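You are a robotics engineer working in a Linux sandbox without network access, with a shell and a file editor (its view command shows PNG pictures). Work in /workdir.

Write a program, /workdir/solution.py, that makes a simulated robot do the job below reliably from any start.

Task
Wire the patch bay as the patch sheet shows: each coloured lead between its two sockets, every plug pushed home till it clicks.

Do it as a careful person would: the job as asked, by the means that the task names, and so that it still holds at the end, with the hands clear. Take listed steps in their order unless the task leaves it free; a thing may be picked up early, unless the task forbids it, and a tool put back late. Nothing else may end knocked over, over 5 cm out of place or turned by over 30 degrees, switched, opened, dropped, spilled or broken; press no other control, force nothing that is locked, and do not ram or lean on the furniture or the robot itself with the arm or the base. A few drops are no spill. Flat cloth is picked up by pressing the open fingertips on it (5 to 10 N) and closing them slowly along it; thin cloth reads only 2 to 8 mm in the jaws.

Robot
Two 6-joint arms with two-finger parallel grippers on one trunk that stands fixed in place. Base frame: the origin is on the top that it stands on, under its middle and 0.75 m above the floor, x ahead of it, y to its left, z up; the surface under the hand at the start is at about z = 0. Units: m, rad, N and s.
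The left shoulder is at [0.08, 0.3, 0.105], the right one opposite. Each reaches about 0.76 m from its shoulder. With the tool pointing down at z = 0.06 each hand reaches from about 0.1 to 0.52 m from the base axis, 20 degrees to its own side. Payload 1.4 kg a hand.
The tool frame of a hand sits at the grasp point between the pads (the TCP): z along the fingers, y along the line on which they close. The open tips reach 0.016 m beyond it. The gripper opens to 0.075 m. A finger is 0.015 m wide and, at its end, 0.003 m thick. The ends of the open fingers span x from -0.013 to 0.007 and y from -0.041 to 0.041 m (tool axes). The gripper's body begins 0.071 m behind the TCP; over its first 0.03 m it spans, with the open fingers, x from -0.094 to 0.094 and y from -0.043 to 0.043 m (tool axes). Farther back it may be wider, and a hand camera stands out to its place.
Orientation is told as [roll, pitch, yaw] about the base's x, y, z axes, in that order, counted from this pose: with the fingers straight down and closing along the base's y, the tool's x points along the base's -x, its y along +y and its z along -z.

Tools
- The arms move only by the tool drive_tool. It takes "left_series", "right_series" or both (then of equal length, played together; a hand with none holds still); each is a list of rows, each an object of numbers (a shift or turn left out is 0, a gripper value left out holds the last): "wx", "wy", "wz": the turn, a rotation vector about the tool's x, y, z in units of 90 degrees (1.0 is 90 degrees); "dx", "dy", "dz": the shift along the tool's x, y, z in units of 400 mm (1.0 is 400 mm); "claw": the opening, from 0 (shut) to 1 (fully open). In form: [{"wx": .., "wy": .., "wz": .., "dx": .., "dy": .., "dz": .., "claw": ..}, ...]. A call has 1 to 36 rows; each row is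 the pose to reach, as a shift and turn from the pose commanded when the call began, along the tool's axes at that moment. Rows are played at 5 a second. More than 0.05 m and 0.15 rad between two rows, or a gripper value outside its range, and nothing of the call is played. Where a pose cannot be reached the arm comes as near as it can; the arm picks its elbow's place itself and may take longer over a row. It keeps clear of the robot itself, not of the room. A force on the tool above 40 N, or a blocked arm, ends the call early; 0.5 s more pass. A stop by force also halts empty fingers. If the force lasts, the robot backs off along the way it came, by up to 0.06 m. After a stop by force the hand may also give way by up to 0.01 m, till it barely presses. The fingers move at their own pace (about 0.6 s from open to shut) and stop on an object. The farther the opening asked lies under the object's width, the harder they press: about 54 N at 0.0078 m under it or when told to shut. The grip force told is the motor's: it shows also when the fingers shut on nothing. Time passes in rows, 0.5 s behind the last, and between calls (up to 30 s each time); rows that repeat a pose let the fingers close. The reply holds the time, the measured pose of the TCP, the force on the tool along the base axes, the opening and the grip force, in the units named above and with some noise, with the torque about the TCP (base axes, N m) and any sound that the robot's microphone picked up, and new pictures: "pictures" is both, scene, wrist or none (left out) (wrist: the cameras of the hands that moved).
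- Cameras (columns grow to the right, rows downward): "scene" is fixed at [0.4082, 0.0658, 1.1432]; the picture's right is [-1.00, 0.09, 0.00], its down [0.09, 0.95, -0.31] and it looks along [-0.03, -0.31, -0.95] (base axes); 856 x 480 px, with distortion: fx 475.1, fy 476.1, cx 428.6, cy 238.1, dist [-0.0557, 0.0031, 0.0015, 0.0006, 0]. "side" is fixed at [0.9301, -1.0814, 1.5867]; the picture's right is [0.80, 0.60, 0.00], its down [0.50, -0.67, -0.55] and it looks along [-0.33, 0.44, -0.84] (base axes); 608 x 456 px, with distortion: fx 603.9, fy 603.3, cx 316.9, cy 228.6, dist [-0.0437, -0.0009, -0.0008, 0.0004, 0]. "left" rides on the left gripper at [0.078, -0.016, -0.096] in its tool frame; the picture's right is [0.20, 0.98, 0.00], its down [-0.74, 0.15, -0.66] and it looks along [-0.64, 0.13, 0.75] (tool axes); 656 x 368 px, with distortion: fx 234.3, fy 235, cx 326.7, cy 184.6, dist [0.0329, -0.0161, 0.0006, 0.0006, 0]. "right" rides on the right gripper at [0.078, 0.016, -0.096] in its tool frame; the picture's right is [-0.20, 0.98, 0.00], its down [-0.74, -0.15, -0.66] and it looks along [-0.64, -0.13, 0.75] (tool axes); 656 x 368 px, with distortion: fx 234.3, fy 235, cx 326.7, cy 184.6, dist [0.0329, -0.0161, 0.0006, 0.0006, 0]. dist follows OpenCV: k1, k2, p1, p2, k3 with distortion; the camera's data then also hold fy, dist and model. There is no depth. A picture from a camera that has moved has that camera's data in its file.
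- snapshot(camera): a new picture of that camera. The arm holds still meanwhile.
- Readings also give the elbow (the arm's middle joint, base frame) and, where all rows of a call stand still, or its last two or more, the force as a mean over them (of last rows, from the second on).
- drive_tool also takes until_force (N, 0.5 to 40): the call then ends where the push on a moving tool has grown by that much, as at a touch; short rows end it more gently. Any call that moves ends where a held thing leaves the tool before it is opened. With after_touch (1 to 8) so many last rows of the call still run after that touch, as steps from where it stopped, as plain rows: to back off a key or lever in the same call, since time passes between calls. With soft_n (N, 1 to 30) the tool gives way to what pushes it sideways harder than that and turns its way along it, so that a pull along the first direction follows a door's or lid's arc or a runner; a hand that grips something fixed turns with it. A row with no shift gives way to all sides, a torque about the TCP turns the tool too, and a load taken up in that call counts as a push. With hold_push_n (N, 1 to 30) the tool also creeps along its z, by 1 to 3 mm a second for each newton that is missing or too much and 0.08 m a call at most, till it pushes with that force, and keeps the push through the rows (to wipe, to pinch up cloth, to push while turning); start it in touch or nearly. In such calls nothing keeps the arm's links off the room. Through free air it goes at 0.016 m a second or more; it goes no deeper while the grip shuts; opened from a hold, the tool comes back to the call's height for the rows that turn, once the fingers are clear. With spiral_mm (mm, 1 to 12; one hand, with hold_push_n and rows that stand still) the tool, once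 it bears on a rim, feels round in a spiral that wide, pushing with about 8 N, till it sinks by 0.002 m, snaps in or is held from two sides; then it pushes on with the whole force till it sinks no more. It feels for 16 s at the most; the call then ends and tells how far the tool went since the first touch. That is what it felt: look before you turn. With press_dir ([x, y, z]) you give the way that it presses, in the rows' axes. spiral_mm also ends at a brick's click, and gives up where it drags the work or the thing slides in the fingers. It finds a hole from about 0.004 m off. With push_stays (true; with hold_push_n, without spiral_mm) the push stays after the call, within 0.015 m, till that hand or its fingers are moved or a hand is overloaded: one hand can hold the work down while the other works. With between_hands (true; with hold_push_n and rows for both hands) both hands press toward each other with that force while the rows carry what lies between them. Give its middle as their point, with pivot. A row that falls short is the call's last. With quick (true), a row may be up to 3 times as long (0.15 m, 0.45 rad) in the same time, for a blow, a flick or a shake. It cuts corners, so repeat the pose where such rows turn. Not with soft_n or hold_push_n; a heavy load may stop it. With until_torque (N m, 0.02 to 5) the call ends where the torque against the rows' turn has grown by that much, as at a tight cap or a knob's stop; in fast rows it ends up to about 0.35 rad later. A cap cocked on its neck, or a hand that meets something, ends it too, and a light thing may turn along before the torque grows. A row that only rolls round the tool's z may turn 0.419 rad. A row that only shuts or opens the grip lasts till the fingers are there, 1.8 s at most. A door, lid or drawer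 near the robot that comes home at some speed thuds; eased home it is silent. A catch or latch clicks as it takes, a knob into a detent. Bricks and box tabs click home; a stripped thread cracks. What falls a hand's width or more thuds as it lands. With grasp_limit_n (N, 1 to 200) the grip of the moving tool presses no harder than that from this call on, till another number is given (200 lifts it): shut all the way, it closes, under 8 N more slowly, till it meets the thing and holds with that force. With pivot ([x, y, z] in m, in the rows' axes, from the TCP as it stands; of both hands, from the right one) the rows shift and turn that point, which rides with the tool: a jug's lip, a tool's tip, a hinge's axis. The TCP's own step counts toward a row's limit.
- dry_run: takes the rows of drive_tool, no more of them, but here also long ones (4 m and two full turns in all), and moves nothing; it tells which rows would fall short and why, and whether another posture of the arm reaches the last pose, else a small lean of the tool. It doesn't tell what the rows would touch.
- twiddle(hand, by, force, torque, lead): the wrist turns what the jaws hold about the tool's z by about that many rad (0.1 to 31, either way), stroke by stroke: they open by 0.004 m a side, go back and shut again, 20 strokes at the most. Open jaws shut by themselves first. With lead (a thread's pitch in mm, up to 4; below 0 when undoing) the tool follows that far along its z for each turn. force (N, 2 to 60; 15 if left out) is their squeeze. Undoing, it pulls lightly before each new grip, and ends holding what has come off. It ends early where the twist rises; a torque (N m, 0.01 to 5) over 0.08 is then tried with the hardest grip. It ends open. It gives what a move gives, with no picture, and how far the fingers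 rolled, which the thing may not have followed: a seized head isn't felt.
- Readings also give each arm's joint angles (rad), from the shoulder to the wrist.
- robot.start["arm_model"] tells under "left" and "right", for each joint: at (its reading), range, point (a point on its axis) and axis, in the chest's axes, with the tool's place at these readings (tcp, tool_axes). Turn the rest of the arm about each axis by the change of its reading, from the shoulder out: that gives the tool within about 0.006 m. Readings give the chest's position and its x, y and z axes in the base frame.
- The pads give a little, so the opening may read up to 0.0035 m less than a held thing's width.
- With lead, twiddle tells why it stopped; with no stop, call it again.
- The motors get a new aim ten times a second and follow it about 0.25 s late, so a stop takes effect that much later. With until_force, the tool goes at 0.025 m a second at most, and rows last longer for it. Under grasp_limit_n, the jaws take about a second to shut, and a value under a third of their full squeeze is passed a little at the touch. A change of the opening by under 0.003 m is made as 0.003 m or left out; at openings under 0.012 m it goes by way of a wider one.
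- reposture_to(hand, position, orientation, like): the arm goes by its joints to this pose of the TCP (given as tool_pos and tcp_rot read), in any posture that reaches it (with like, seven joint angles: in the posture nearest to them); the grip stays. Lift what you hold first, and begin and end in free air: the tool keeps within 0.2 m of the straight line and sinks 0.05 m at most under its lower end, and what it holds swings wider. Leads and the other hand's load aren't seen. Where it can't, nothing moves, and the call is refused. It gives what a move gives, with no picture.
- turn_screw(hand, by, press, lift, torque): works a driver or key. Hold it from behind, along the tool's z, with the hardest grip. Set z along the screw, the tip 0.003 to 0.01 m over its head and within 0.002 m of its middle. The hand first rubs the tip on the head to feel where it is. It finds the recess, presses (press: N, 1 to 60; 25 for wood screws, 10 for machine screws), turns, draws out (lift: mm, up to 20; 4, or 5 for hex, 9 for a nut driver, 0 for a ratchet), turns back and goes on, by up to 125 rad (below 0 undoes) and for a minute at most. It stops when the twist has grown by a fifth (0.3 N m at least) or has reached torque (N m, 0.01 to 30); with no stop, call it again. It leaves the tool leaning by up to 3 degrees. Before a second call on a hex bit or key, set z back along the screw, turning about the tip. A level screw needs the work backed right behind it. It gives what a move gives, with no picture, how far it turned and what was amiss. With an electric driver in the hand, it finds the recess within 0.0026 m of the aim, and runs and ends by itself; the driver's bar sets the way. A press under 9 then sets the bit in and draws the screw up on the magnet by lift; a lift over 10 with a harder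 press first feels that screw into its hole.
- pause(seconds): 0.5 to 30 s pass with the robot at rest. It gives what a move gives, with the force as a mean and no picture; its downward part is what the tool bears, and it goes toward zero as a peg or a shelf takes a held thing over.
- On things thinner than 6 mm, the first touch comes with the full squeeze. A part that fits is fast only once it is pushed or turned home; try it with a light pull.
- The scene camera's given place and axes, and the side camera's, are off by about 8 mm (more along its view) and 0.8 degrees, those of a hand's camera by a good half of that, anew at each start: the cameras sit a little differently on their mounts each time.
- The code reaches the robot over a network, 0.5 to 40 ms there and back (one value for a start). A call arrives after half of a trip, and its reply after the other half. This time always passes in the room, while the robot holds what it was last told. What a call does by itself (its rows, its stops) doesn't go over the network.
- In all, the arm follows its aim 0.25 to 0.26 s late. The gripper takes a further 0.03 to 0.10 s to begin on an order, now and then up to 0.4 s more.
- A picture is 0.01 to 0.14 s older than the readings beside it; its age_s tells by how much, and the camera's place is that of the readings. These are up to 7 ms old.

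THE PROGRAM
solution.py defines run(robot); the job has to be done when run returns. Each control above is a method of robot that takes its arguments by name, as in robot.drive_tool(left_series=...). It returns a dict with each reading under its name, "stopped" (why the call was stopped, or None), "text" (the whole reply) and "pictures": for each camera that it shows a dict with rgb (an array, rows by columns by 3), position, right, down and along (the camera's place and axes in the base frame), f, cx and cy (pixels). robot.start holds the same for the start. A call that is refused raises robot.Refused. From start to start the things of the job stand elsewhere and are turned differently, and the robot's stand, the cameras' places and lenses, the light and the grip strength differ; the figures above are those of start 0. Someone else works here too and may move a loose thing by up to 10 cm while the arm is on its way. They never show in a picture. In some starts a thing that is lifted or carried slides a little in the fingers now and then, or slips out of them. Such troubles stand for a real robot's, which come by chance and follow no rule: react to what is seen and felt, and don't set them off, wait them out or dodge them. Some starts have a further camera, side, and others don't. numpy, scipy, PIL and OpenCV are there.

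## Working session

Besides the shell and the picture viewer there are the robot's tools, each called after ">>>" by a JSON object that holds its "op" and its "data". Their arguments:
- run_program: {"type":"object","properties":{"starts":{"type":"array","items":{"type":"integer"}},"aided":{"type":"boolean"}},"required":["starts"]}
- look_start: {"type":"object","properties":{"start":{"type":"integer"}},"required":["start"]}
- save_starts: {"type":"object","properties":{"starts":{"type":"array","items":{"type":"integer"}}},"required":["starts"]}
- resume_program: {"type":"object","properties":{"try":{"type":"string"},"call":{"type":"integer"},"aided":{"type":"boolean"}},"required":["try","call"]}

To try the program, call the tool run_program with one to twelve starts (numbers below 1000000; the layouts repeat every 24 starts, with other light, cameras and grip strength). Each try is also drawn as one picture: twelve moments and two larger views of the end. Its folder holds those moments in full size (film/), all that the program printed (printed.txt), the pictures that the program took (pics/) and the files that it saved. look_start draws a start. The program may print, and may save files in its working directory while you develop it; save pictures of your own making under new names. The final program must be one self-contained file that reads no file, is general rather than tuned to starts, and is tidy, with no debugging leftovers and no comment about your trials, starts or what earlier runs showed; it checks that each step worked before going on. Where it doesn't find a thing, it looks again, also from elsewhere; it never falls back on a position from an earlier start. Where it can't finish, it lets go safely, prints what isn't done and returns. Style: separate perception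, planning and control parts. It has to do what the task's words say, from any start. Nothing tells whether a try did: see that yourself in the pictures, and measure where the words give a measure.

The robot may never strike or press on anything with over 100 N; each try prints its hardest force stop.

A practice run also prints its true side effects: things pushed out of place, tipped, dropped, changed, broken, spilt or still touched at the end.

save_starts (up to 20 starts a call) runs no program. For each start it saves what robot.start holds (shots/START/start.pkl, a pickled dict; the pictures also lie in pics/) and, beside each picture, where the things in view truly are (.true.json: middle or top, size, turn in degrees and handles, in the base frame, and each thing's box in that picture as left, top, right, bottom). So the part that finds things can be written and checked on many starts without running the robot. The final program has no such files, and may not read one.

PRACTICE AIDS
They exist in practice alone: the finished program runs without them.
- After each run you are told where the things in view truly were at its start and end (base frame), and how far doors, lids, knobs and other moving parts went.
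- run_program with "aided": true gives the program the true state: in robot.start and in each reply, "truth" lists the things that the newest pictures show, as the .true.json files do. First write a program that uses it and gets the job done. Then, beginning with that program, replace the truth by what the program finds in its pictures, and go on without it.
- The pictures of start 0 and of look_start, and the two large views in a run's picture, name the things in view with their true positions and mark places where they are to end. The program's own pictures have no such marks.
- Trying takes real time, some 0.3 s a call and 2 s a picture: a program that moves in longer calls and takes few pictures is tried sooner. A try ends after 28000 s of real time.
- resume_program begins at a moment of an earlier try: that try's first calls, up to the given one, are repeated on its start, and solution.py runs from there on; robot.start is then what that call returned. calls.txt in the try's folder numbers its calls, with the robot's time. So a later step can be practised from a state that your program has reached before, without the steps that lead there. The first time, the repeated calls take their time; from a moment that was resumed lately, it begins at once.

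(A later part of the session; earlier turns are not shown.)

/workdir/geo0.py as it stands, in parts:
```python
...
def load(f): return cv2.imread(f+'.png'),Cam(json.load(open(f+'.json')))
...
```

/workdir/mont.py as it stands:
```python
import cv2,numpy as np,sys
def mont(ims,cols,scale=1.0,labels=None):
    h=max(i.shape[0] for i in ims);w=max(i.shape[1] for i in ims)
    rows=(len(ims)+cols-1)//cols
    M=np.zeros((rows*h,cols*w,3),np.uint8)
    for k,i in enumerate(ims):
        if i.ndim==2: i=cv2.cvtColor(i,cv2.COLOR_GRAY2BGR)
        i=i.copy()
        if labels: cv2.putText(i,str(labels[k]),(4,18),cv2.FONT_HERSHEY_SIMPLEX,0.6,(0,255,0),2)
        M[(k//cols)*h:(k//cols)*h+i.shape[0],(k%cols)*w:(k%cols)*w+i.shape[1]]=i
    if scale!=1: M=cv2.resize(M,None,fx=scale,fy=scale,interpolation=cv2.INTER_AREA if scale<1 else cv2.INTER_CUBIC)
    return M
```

View /workdir/v/a.png

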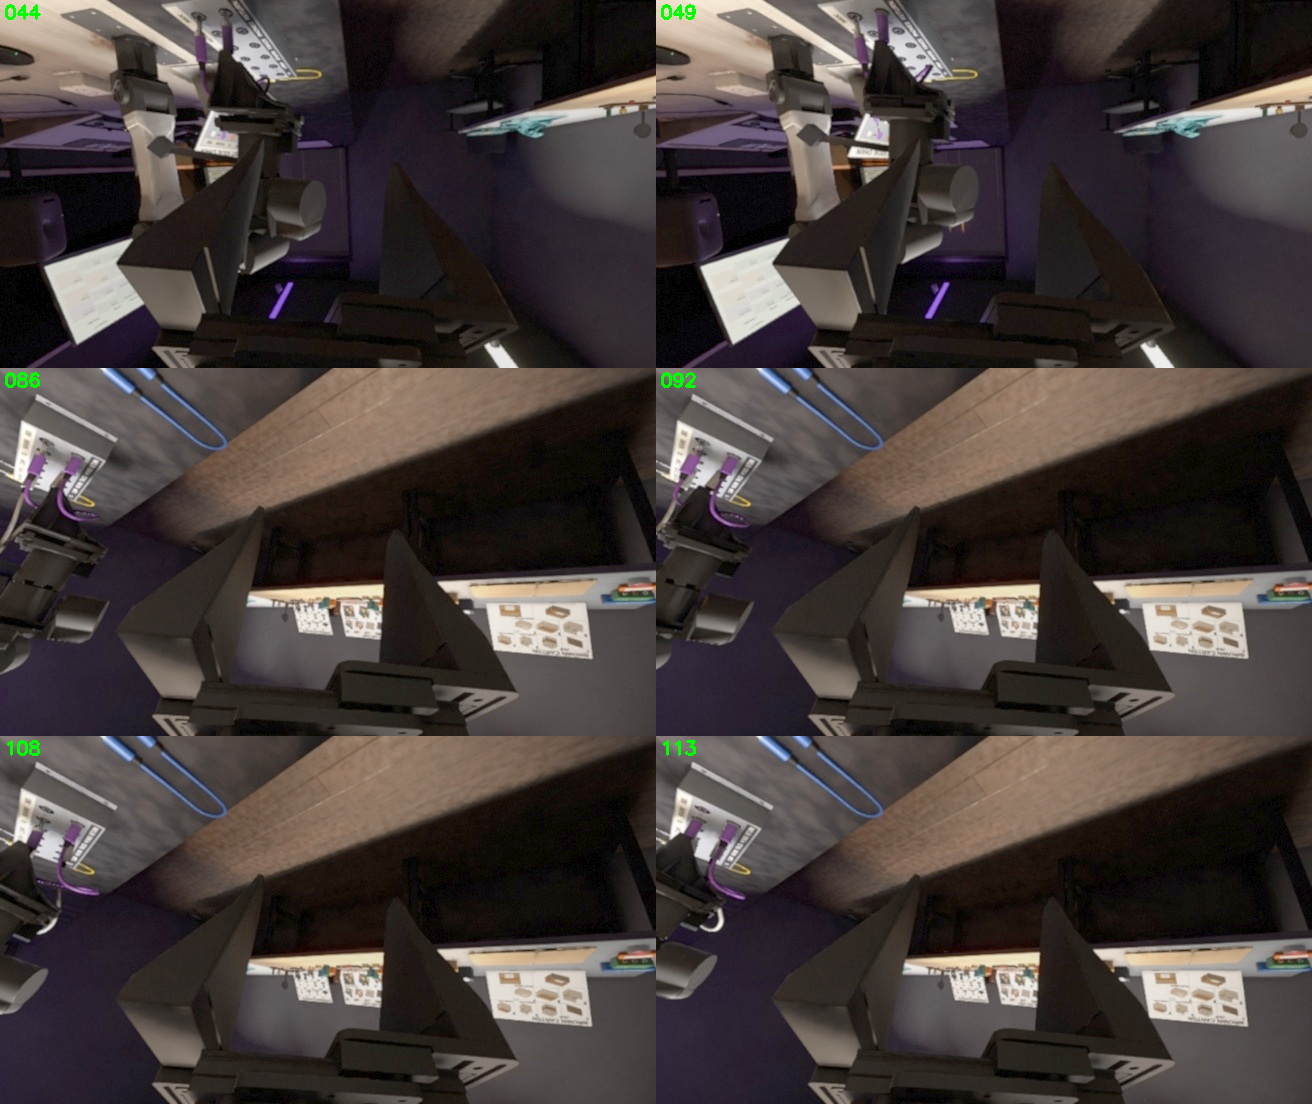

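```bash
cd /workdir && cat > vr.py <<'E'
import sys,pickle
from mont import *
d=sys.argv[1];L=pickle.load(open(d+'/log.pkl','rb'));ims=[];lab=[]
for k in sys.argv[2:]:
    r=L[int(k)]
    if 'right' in r['pictures']:
        ims.append((255*(r['pictures']['right']['rgb'][::-1,::-1,::-1]/255.)**0.65).astype(np.uint8));lab.append(f"{k} {r['tag']}")
cv2.imwrite('v/a.png',mont(ims,3 if len(ims)>4 else 2,0.85 if len(ims)>4 else 1,lab))
E
python3 vr.py runs/023_start24 20 21 28 64 65 69 71 73 74
```

```text
(no output)
```

View /workdir/v/a.png

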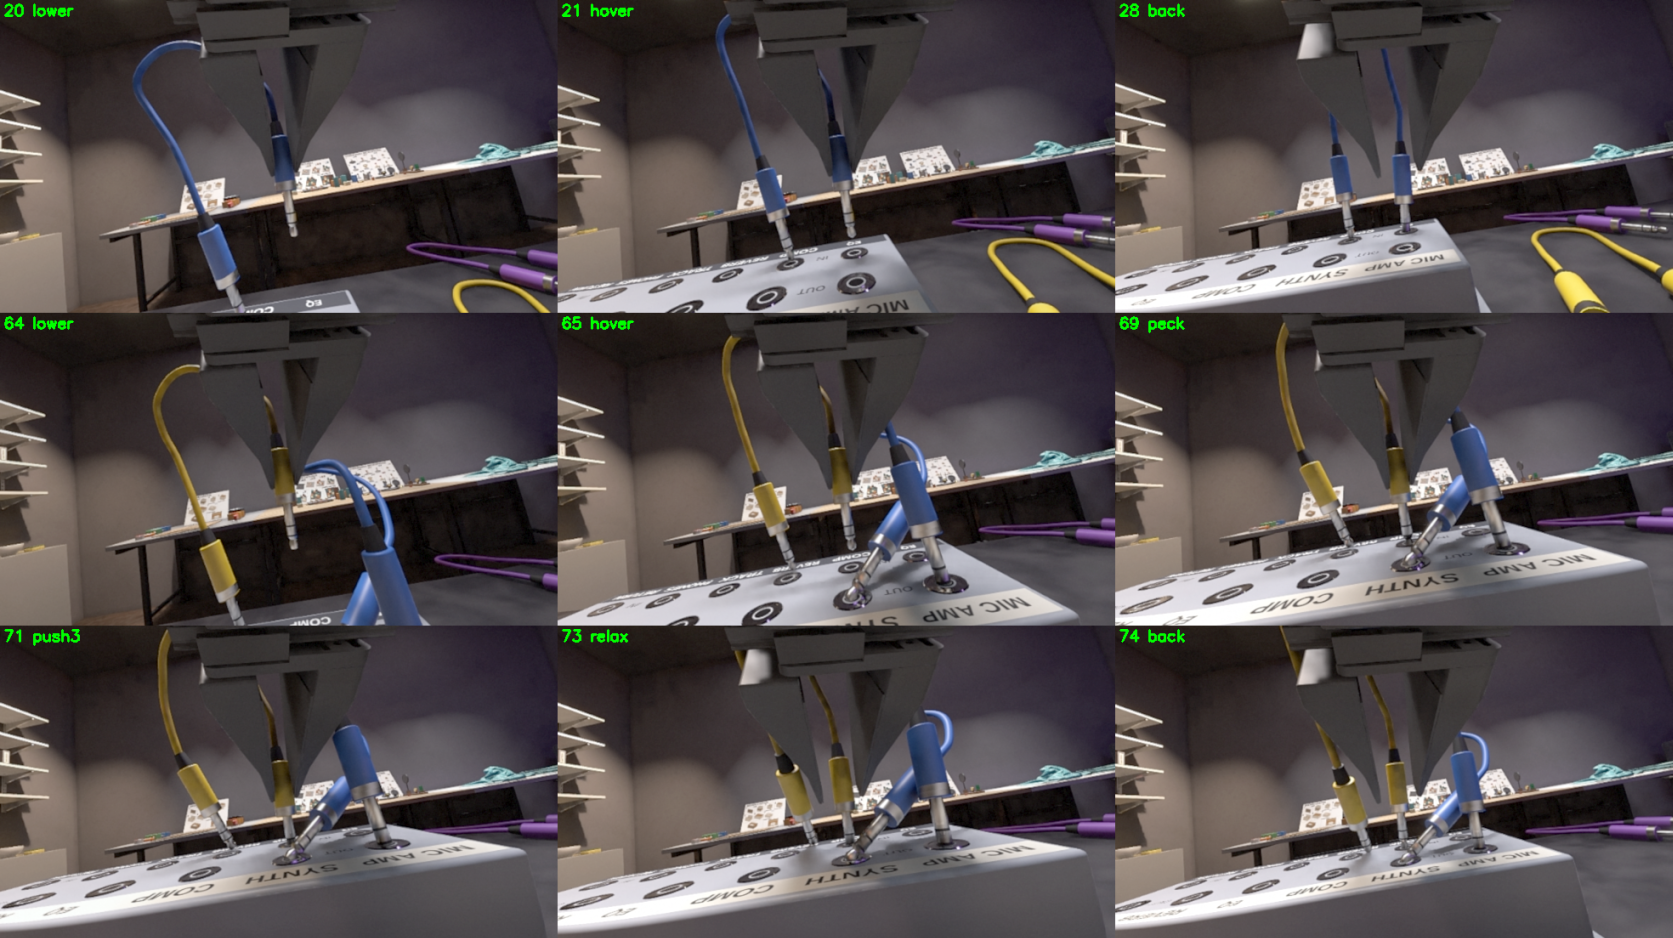

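```bash
cd /workdir; ls; wc -l src/*.py dev.py e16lib.py e19.py; cat src/10_geometry.py
```

```text
bay0.py
build.py
cal.pkl
cal1.py
cal2.py
core.py
dev.py
e1.py
e10.py
e11.py
e12.py
e13.py
e14.py
e15.py
e16.py
e16lib.py
e17.py
e18.py
e19.py
e2.py
e3.py
e4.py
e5.py
e6.py
e7.py
e8.py
e9.py
geo0.py
kin0.py
lib0.py
m1.py
m2.py
mont.py
pics
runs
sh.sh
sh2.py
shots
solution.py
src
start0
t1.py
t2.py
t3.py
t4.py
t5.py
t6.py
t7.py
t8.py
tl.py
v
vr.py
vw.py
vz.py
  155 src/10_geometry.py
   87 src/20_bay.py
  120 src/50_arm.py
  111 src/70_hand.py
   92 dev.py
  108 e16lib.py
   84 e19.py
  757 total
"""Wire the patch bay as the patch sheet shows.

Parts: geometry, perception (bay, sheet, plugs), arm model, planning, control, the job.
Units are metres and radians unless a name says otherwise.
"""
import re

import cv2
import numpy as np
from scipy.optimize import least_squares
from scipy.spatial.transform import Rotation

# =============================================================================
# Geometry
# =============================================================================

UP = np.array([0.0, 0.0, 1.0])
FINGERS_DOWN = np.diag([-1.0, 1.0, -1.0])


def norm(v):
    return np.linalg.norm(v, axis=-1)


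def unit(v):
    v = np.asarray(v, float)
    return v / np.maximum(norm(v), 1e-9)[..., None]


def ramp(x, low, high):
    """0 at low, 1 at high, linear in between."""
    return np.clip((x - low) / (high - low), 0.0, 1.0)


def turn(rotvec):
    rotvec = np.asarray(rotvec, float)
    return Rotation.from_rotvec(rotvec.reshape(-1, 3)).as_matrix().reshape(rotvec.shape + (3,))


def rotvec_of(R):
    return Rotation.from_matrix(R.reshape(-1, 3, 3)).as_rotvec().reshape(R.shape[:-1])


def attitude(yaw_deg, tilt_deg=0.0, roll_deg=0.0):
    """Tool axes; a positive tilt lowers the camera and swings the fingers away from it."""
    yaw, tilt, roll = np.radians([yaw_deg, tilt_deg, roll_deg])
    return turn([0, 0, yaw]) @ turn([0, -tilt, 0]) @ turn([roll, 0, 0]) @ FINGERS_DOWN


class Pose:
    """A place and three axes (the columns of R), or a stack of them."""

    def __init__(self, p, R=None):
        self.p = np.asarray(p, float)
        self.R = np.eye(3) if R is None else np.asarray(R, float)

    @staticmethod
    def stack(poses):
        return Pose([pose.p for pose in poses], [pose.R for pose in poses])

    @staticmethod
    def placing(own_point, at, R):
        """The pose with axes R that brings its own point to the place at."""
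        return Pose(at - R @ own_point, R)

    def __getitem__(self, index):
        return Pose(self.p[index], self.R[index])

    def __matmul__(self, other):
        return Pose(self.p + (self.R @ other.p[..., None])[..., 0], self.R @ other.R)

    def inverse(self):
        back = np.swapaxes(self.R, -1, -2)
        return Pose(-(back @ self.p[..., None])[..., 0], back)

    def to_world(self, points):
        origin = self.p[..., None, :] if self.p.ndim > 1 else self.p
        return np.asarray(points, float) @ np.swapaxes(self.R, -1, -2) + origin

    def to_own(self, points):
        return (np.asarray(points, float) - self.p) @ self.R

    def shifted(self, step):
        return Pose(self.p + step, self.R)

    def nudged(self, step):
        """Shifted by step[:3] and turned by step[3:], both along the outer axes."""
        return Pose(self.p + step[:3], turn(step[3:]) @ self.R)

    def gap_to(self, other):
        """Distance and angle to another pose."""
        return norm(other.p - self.p), norm(rotvec_of(np.swapaxes(self.R, -1, -2) @ other.R))


class View:
    """A picture with its lens and the pose of its camera."""

    def __init__(self, picture):
        self.rgb = np.asarray(picture["rgb"])
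        u, _, vt = np.linalg.svd(np.column_stack([picture[k] for k in ("right", "down", "along")]))
        self.pose = Pose(picture["position"], u @ vt)
        self.focal = np.array([picture["f"], picture.get("fy", picture["f"])], float)
        self.middle = np.array([picture["cx"], picture["cy"]], float)
        self.dist = np.asarray(picture.get("dist", np.zeros(5)), float)
        self.open = np.ones(self.rgb.shape[:2], np.float32)
        self.logs = np.log(self.rgb.astype(np.float32) + 6)
        self.grey = np.log(self.rgb.mean(axis=2, dtype=np.float32) + 12)

    def project(self, points, pose=None):
        """Pixels of the points; far outside the picture for points that the lens can't see."""
        own = (pose or self.pose).to_own(points)
        depth = np.maximum(own[..., 2], 1e-4)
        x, y = own[..., 0] / depth, own[..., 1] / depth
        r2 = np.minimum(x * x + y * y, 3.5)
        k1, k2, p1, p2, k3 = self.dist
        gain = 1 + r2 * (k1 + r2 * (k2 + r2 * k3))
        bent = np.stack([x * gain + 2 * p1 * np.clip(x * y, -2, 2) + p2 * (r2 + 2 * np.minimum(x * x, r2)),
                         y * gain + 2 * p2 * np.clip(x * y, -2, 2) + p1 * (r2 + 2 * np.minimum(y * y, r2))], -1)
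        return np.clip(bent * self.focal + self.middle, -2e4, 2e4)

    def rays(self, pixels):
        lens = np.array([[self.focal[0], 0, self.middle[0]], [0, self.focal[1], self.middle[1]], [0, 0, 1]])
        flat = cv2.undistortPoints(np.asarray(pixels, float).reshape(-1, 1, 2), lens, self.dist).reshape(-1, 2)
        return unit(np.column_stack([flat, np.ones(len(flat))]) @ self.pose.R.T)

    def sample(self, image, points):
        """Values of an image of this view where the points are seen."""
        return sample_image(image, self.project(points))


def sample_image(image, pixels):
    """Interpolated values at the pixels; 0 outside the image."""
    flat = pixels.reshape(-1, 2).astype(np.float32)
    padded = np.vstack([flat, np.zeros((-len(flat) % 512, 2), np.float32)]).reshape(-1, 512, 2)
    values = cv2.remap(image, padded, None, cv2.INTER_LINEAR, borderMode=cv2.BORDER_CONSTANT)
    return values.reshape((-1,) + image.shape[2:])[:len(flat)].reshape(pixels.shape[:-1] + image.shape[2:])


def plane_grid(half_x, half_y, cell):
    """Points of a grid in the plane z = 0: rows along x, columns along y."""
    nx, ny = round(half_x / cell), round(half_y / cell)
    x, y = np.meshgrid(np.arange(-nx, nx + 1) * cell, np.arange(-ny, ny + 1) * cell, indexing="ij")
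    return np.stack([x, y, np.zeros_like(x)], -1)


def peak_of(scores):
    """Height of the highest peak, and its offset in cells from the middle of the scores."""
    i, j = np.unravel_index(np.argmax(scores), scores.shape)
    place = np.array([i, j], float)
    if 0 < i < scores.shape[0] - 1 and 0 < j < scores.shape[1] - 1:
        for axis, (before, at, after) in enumerate((scores[i - 1:i + 2, j], scores[i, j - 1:j + 2])):
            place[axis] += 0.5 * (before - after) / min(before + after - 2 * at, -1e-9)
    return float(scores[i, j]), place - (np.array(scores.shape) - 1) / 2
```

```bash
cd /workdir; cat src/50_arm.py src/70_hand.py
```

```text
# =============================================================================
# Arm model: kinematics, and what the joint readings are off by
# =============================================================================

JOINTS = [0, 1, 3, 4, 5, 6]
PAD = np.array([-0.002, 0.0, 0.010])
CAMERA = np.array([0.078, 0.016, -0.096])


class Arm:
    """Kinematics of one arm, with joint offsets, sag and the hand camera's mounting error."""

    LINK_MASSES = (1.0, 1.0, 0.5, 0.9)
    SAG_PER_NM = np.radians([0.0, 0.05, 0.05, 0.9, 0.9, 0.0])
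    GIVE_PER_NM = 1 / np.array([80.0, 80.0, 80.0, 9.3, 9.5, 10.0])

    def __init__(self, start, side):
        model = start["arm_model"][side]
        chest = Pose(start["chest position"], np.transpose(start["chest axes"]))
        self.rest = np.array(model["at"])[JOINTS]
        self.low, self.high = np.array(model["range"])[JOINTS].T
        self.points = chest.to_world(np.array(model["point"])[JOINTS])
        self.axes = unit(np.array(model["axis"])[JOINTS]) @ chest.R.T
        u, _, vt = np.linalg.svd(np.transpose(model["tool_axes"]))
        self.tool = chest @ Pose(model["tcp"], u @ vt)
        self.offsets = np.zeros(6)
        self.mount = np.zeros(6)

    def chain(self, q):
        """Tool pose, joint points and joint axes at the angles q (which may be stacked)."""
        link = Pose(np.zeros(q.shape[:-1] + (3,)), np.broadcast_to(np.eye(3), q.shape[:-1] + (3, 3)))
        turns = turn(self.axes * (q - self.rest)[..., None])
        points, axes = [], []
        for i, point in enumerate(self.points):
            points.append(link.p + link.R @ point)
            axes.append(link.R @ self.axes[i])
            link = link @ Pose(point - turns[..., i, :, :] @ point, turns[..., i, :, :])
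        return link @ self.tool, np.stack(points, -2), np.stack(axes, -2)

    def forward(self, q):
        return self.chain(q)[0]

    def inverse(self, goal, margin=0.0):
        """Joint angles nearest to the goal pose(s) within the joints' ranges, and by how much they miss."""
        away = goal.p - self.points[0]
        q = np.zeros(goal.p.shape[:-1] + (6,)) + [0.0, 0.5, 1.3, 1.1, np.pi / 2, 0.0]
        q[..., 0] = np.arctan2(away[..., 1], away[..., 0]) * self.axes[0, 2]
        low, high = self.low + margin, self.high - margin
        for _ in range(25):
            tool, points, axes = self.chain(q)
            miss = np.concatenate([goal.p - tool.p, 0.1 * rotvec_of(goal.R @ np.swapaxes(tool.R, -1, -2))], -1)
            effect = np.concatenate([np.cross(axes, tool.p[..., None, :] - points), 0.1 * axes], -1)
            pull = (effect @ miss[..., None])[..., 0]
            effect = effect * ~(((q <= low) & (pull < 0)) | ((q >= high) & (pull > 0)))[..., None]
            step = np.linalg.solve(effect @ np.swapaxes(effect, -1, -2) + 1e-4 * np.eye(6), effect @ miss[..., None])[..., 0]
            q = np.clip(q + step / np.maximum(1, 2.5 * np.abs(step).max(axis=-1, keepdims=True)), low, high)
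            if np.abs(step).max() < 1e-4:
                break
        return q, norm(miss)

    def sag(self, q):
        """How far the weight of the links bends each joint."""
        tool, points, axes = self.chain(q)
        joint = np.moveaxis(points, -2, 0)
        centres = ((joint[1] + joint[2]) / 2, (joint[2] + joint[3]) / 2, joint[4], joint[5] + 0.03 * tool.R[..., 2])
        torque = 0.0
        for centre, mass, carriers in zip(centres, self.LINK_MASSES, (2, 3, 4, 6)):
            moment = np.cross(centre[..., None, :] - points, -9.8 * mass * UP)
            torque = torque + np.sum(axes * moment, axis=-1) * (np.arange(6) < carriers)
        return torque * self.SAG_PER_NM

    def correction(self, q):
        """The motion that takes the hand from where it is read to where it truly is."""
        return self.forward(q + self.offsets + self.sag(q)) @ self.forward(q).inverse()

    def true_camera(self, q, told):
        return self.correction(q) @ told @ Pose(self.mount[:3], turn(self.mount[3:]))

    def reading_for(self, goal):
        """The pose(s) to command for the true goal, or for the nearest that the joints allow."""
        q, _ = self.inverse(goal)
        q = q - self.offsets - self.sag(q)
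        cramped = ((q < self.low + 0.02) | (q > self.high - 0.02)).any(axis=-1)
        if cramped.any():
            q = np.where(cramped[..., None], self.inverse(self.forward(q), 0.02)[0], q)
        return self.forward(q)

    def braced(self, goal, point, force):
        """What to aim at so that the soft joints hold the goal while a point of the tool exerts the force."""
        q, _ = self.inverse(goal)
        tool, points, axes = self.chain(q)
        torque = np.sum(axes * np.cross(tool.to_world(point) - points, force), axis=-1)
        return self.forward(q + torque * self.GIVE_PER_NM)

    def reaches(self, goal, margin=0.06):
        return self.inverse(goal, margin)[1] < 5e-4


def calibrate(arm, bay, sightings):
    """Fit the arm's offsets, the camera's mount and the bay's pose to sightings of the sockets.

    A sighting is (joint angles, camera pose as told, view, socket numbers, pixels).
    Gives the bay's pose and the typical error in pixels.
    """
    spread = np.array([0.008, 0.012, 0.015, 0.025, 0.02, 0.03] + [0.004] * 3 + [0.008] * 3 + [0.02, 0.02, 0.05])
    angles = np.array([sighting[0] for sighting in sightings])
    told = Pose.stack([sighting[1] for sighting in sightings])

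    def errors(x):
        x = x * spread
        arm.offsets, arm.mount = x[:6], x[6:12]
        pose = bay.nudged(np.array([x[12], x[13], 0, 0, 0, x[14]]))
        cameras = arm.true_camera(angles, told)
        return pose, np.concatenate([view.project(pose.to_world(SOCKETS[numbers]), cameras[i]) - pixels
                                     for i, (_, _, view, numbers, pixels) in enumerate(sightings)])
    fit = least_squares(lambda x: np.append(errors(x)[1] / 1.0, x), np.zeros(len(spread)), loss="soft_l1", f_scale=2.0)
    pose, left = errors(fit.x)
    return pose, float(np.median(norm(left)))


# =============================================================================
# Control: one hand
# =============================================================================

class Trouble(Exception):
    """A step did not work out."""


def interpolate(start, goals, step, angle_step):
    """Poses that lead from the start through the goals in steps no longer than given."""
    poses = []
    for goal in goals:
        distance, angle = start.gap_to(goal)
        count = max(1, int(np.ceil(max(distance / step, angle / angle_step))))
        swing = rotvec_of(start.R.T @ goal.R)
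        poses += [Pose(start.p + part * (goal.p - start.p), start.R @ turn(part * swing))
                  for part in np.arange(1, count + 1) / count]
        start = goal
    return poses


def calmed(path, rows=4):
    """The path averaged over one swing of a hanging plug, so that it leaves the plug still."""
    path = path[:1] * (rows - 2) + path + path[-1:] * (rows - 1)
    parts = [Pose.stack(path[i:i + rows]) for i in range(len(path) - rows + 1)]
    return [Pose(part.p.mean(axis=0), Rotation.from_matrix(part.R).mean().as_matrix()) for part in parts]


class Hand:
    """Drives one arm. Goals are true poses of the tool; the arm model turns them into commands."""

    MOST_ROWS = 36

    def __init__(self, robot, side):
        self.robot, self.side = robot, side
        self.arm = Arm(robot.start, side)
        self.reply = robot.start
        self.command = self.reading

    def read(self, name):
        return self.reply[f"{self.side}_{name}"]

    @property
    def angles(self):
        return np.array(self.read("joint angles"))[JOINTS]

    @property
    def reading(self):
        return Pose(self.read("tool_pos"), Rotation.from_euler("xyz", self.read("tcp_rot")).as_matrix() @ FINGERS_DOWN)

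    @property
    def pose(self):
        """Where the tool truly is."""
        return self.arm.correction(self.angles) @ self.reading

    @property
    def aim(self):
        """Where the tool would truly come to rest in free air."""
        return self.arm.correction(self.angles) @ self.command

    @property
    def width(self):
        return self.read("width")

    def move(self, *goals, step=0.04, angle_step=0.13, rest=0, claw=None, calm=False, **options):
        """Go through the goals, then rest for some rows. Tells whether no stop came between."""
        path = interpolate(self.aim, goals, step, angle_step) if goals else []
        path = calmed([self.aim] + path) if calm else path
        readings = list(self.arm.reading_for(Pose.stack(path))) if path else []
        readings = interpolate(self.command, readings, 0.048, 0.145) if path else [self.command]
        readings += readings[-1:] * rest
        pictures = options.pop("pictures", "none")
        while readings:
            part, readings = readings[:self.MOST_ROWS], readings[self.MOST_ROWS:]
            if not self.play(part, claw, pictures="none" if readings else pictures, **options):
                return False
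        return True

    def play(self, readings, claw, **options):
        rows = []
        for reading in readings:
            own = self.command.inverse() @ reading
            values = np.concatenate([own.p / 0.4, rotvec_of(own.R) / (np.pi / 2)])
            rows.append(dict(zip(("dx", "dy", "dz", "wx", "wy", "wz"), values.tolist())))
            if claw is not None:
                rows[-1]["claw"] = float(claw)
        self.reply = self.robot.drive_tool(**{f"{self.side}_series": rows}, **options)
        short = re.search(r"row (\d+): .*?short by ([\d.]+) m and ([\d.]+) rad", self.reply["text"])
        whole = not self.reply["stopped"] and not short
        if whole:
            self.command = readings[-1]
        elif not self.reply["stopped"]:
            before, row = ([self.command] + readings)[int(short[1]) - 1:int(short[1]) + 1]
            line = Pose.stack([before] + interpolate(before, [row], 0.0005, 0.002))
            distance, angle = line.gap_to(row)
            self.command = line[np.argmin(abs(distance - float(short[2])) + 0.1 * abs(angle - float(short[3])))]
        else:
            line = Pose.stack(interpolate(self.command, readings, 0.0003, 0.01))
            distance, angle = line.gap_to(self.reading)
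            self.command = line[np.argmin(distance + 0.05 * angle)]
        return whole

    def view(self):
        """The hand camera's picture of the last move, with the camera's true pose."""
        view = View(self.reply["pictures"][self.side])
        view.told, view.angles = view.pose, self.angles
        view.pose = self.arm.true_camera(view.angles, view.told)
        view.tool = self.pose
        return view
```

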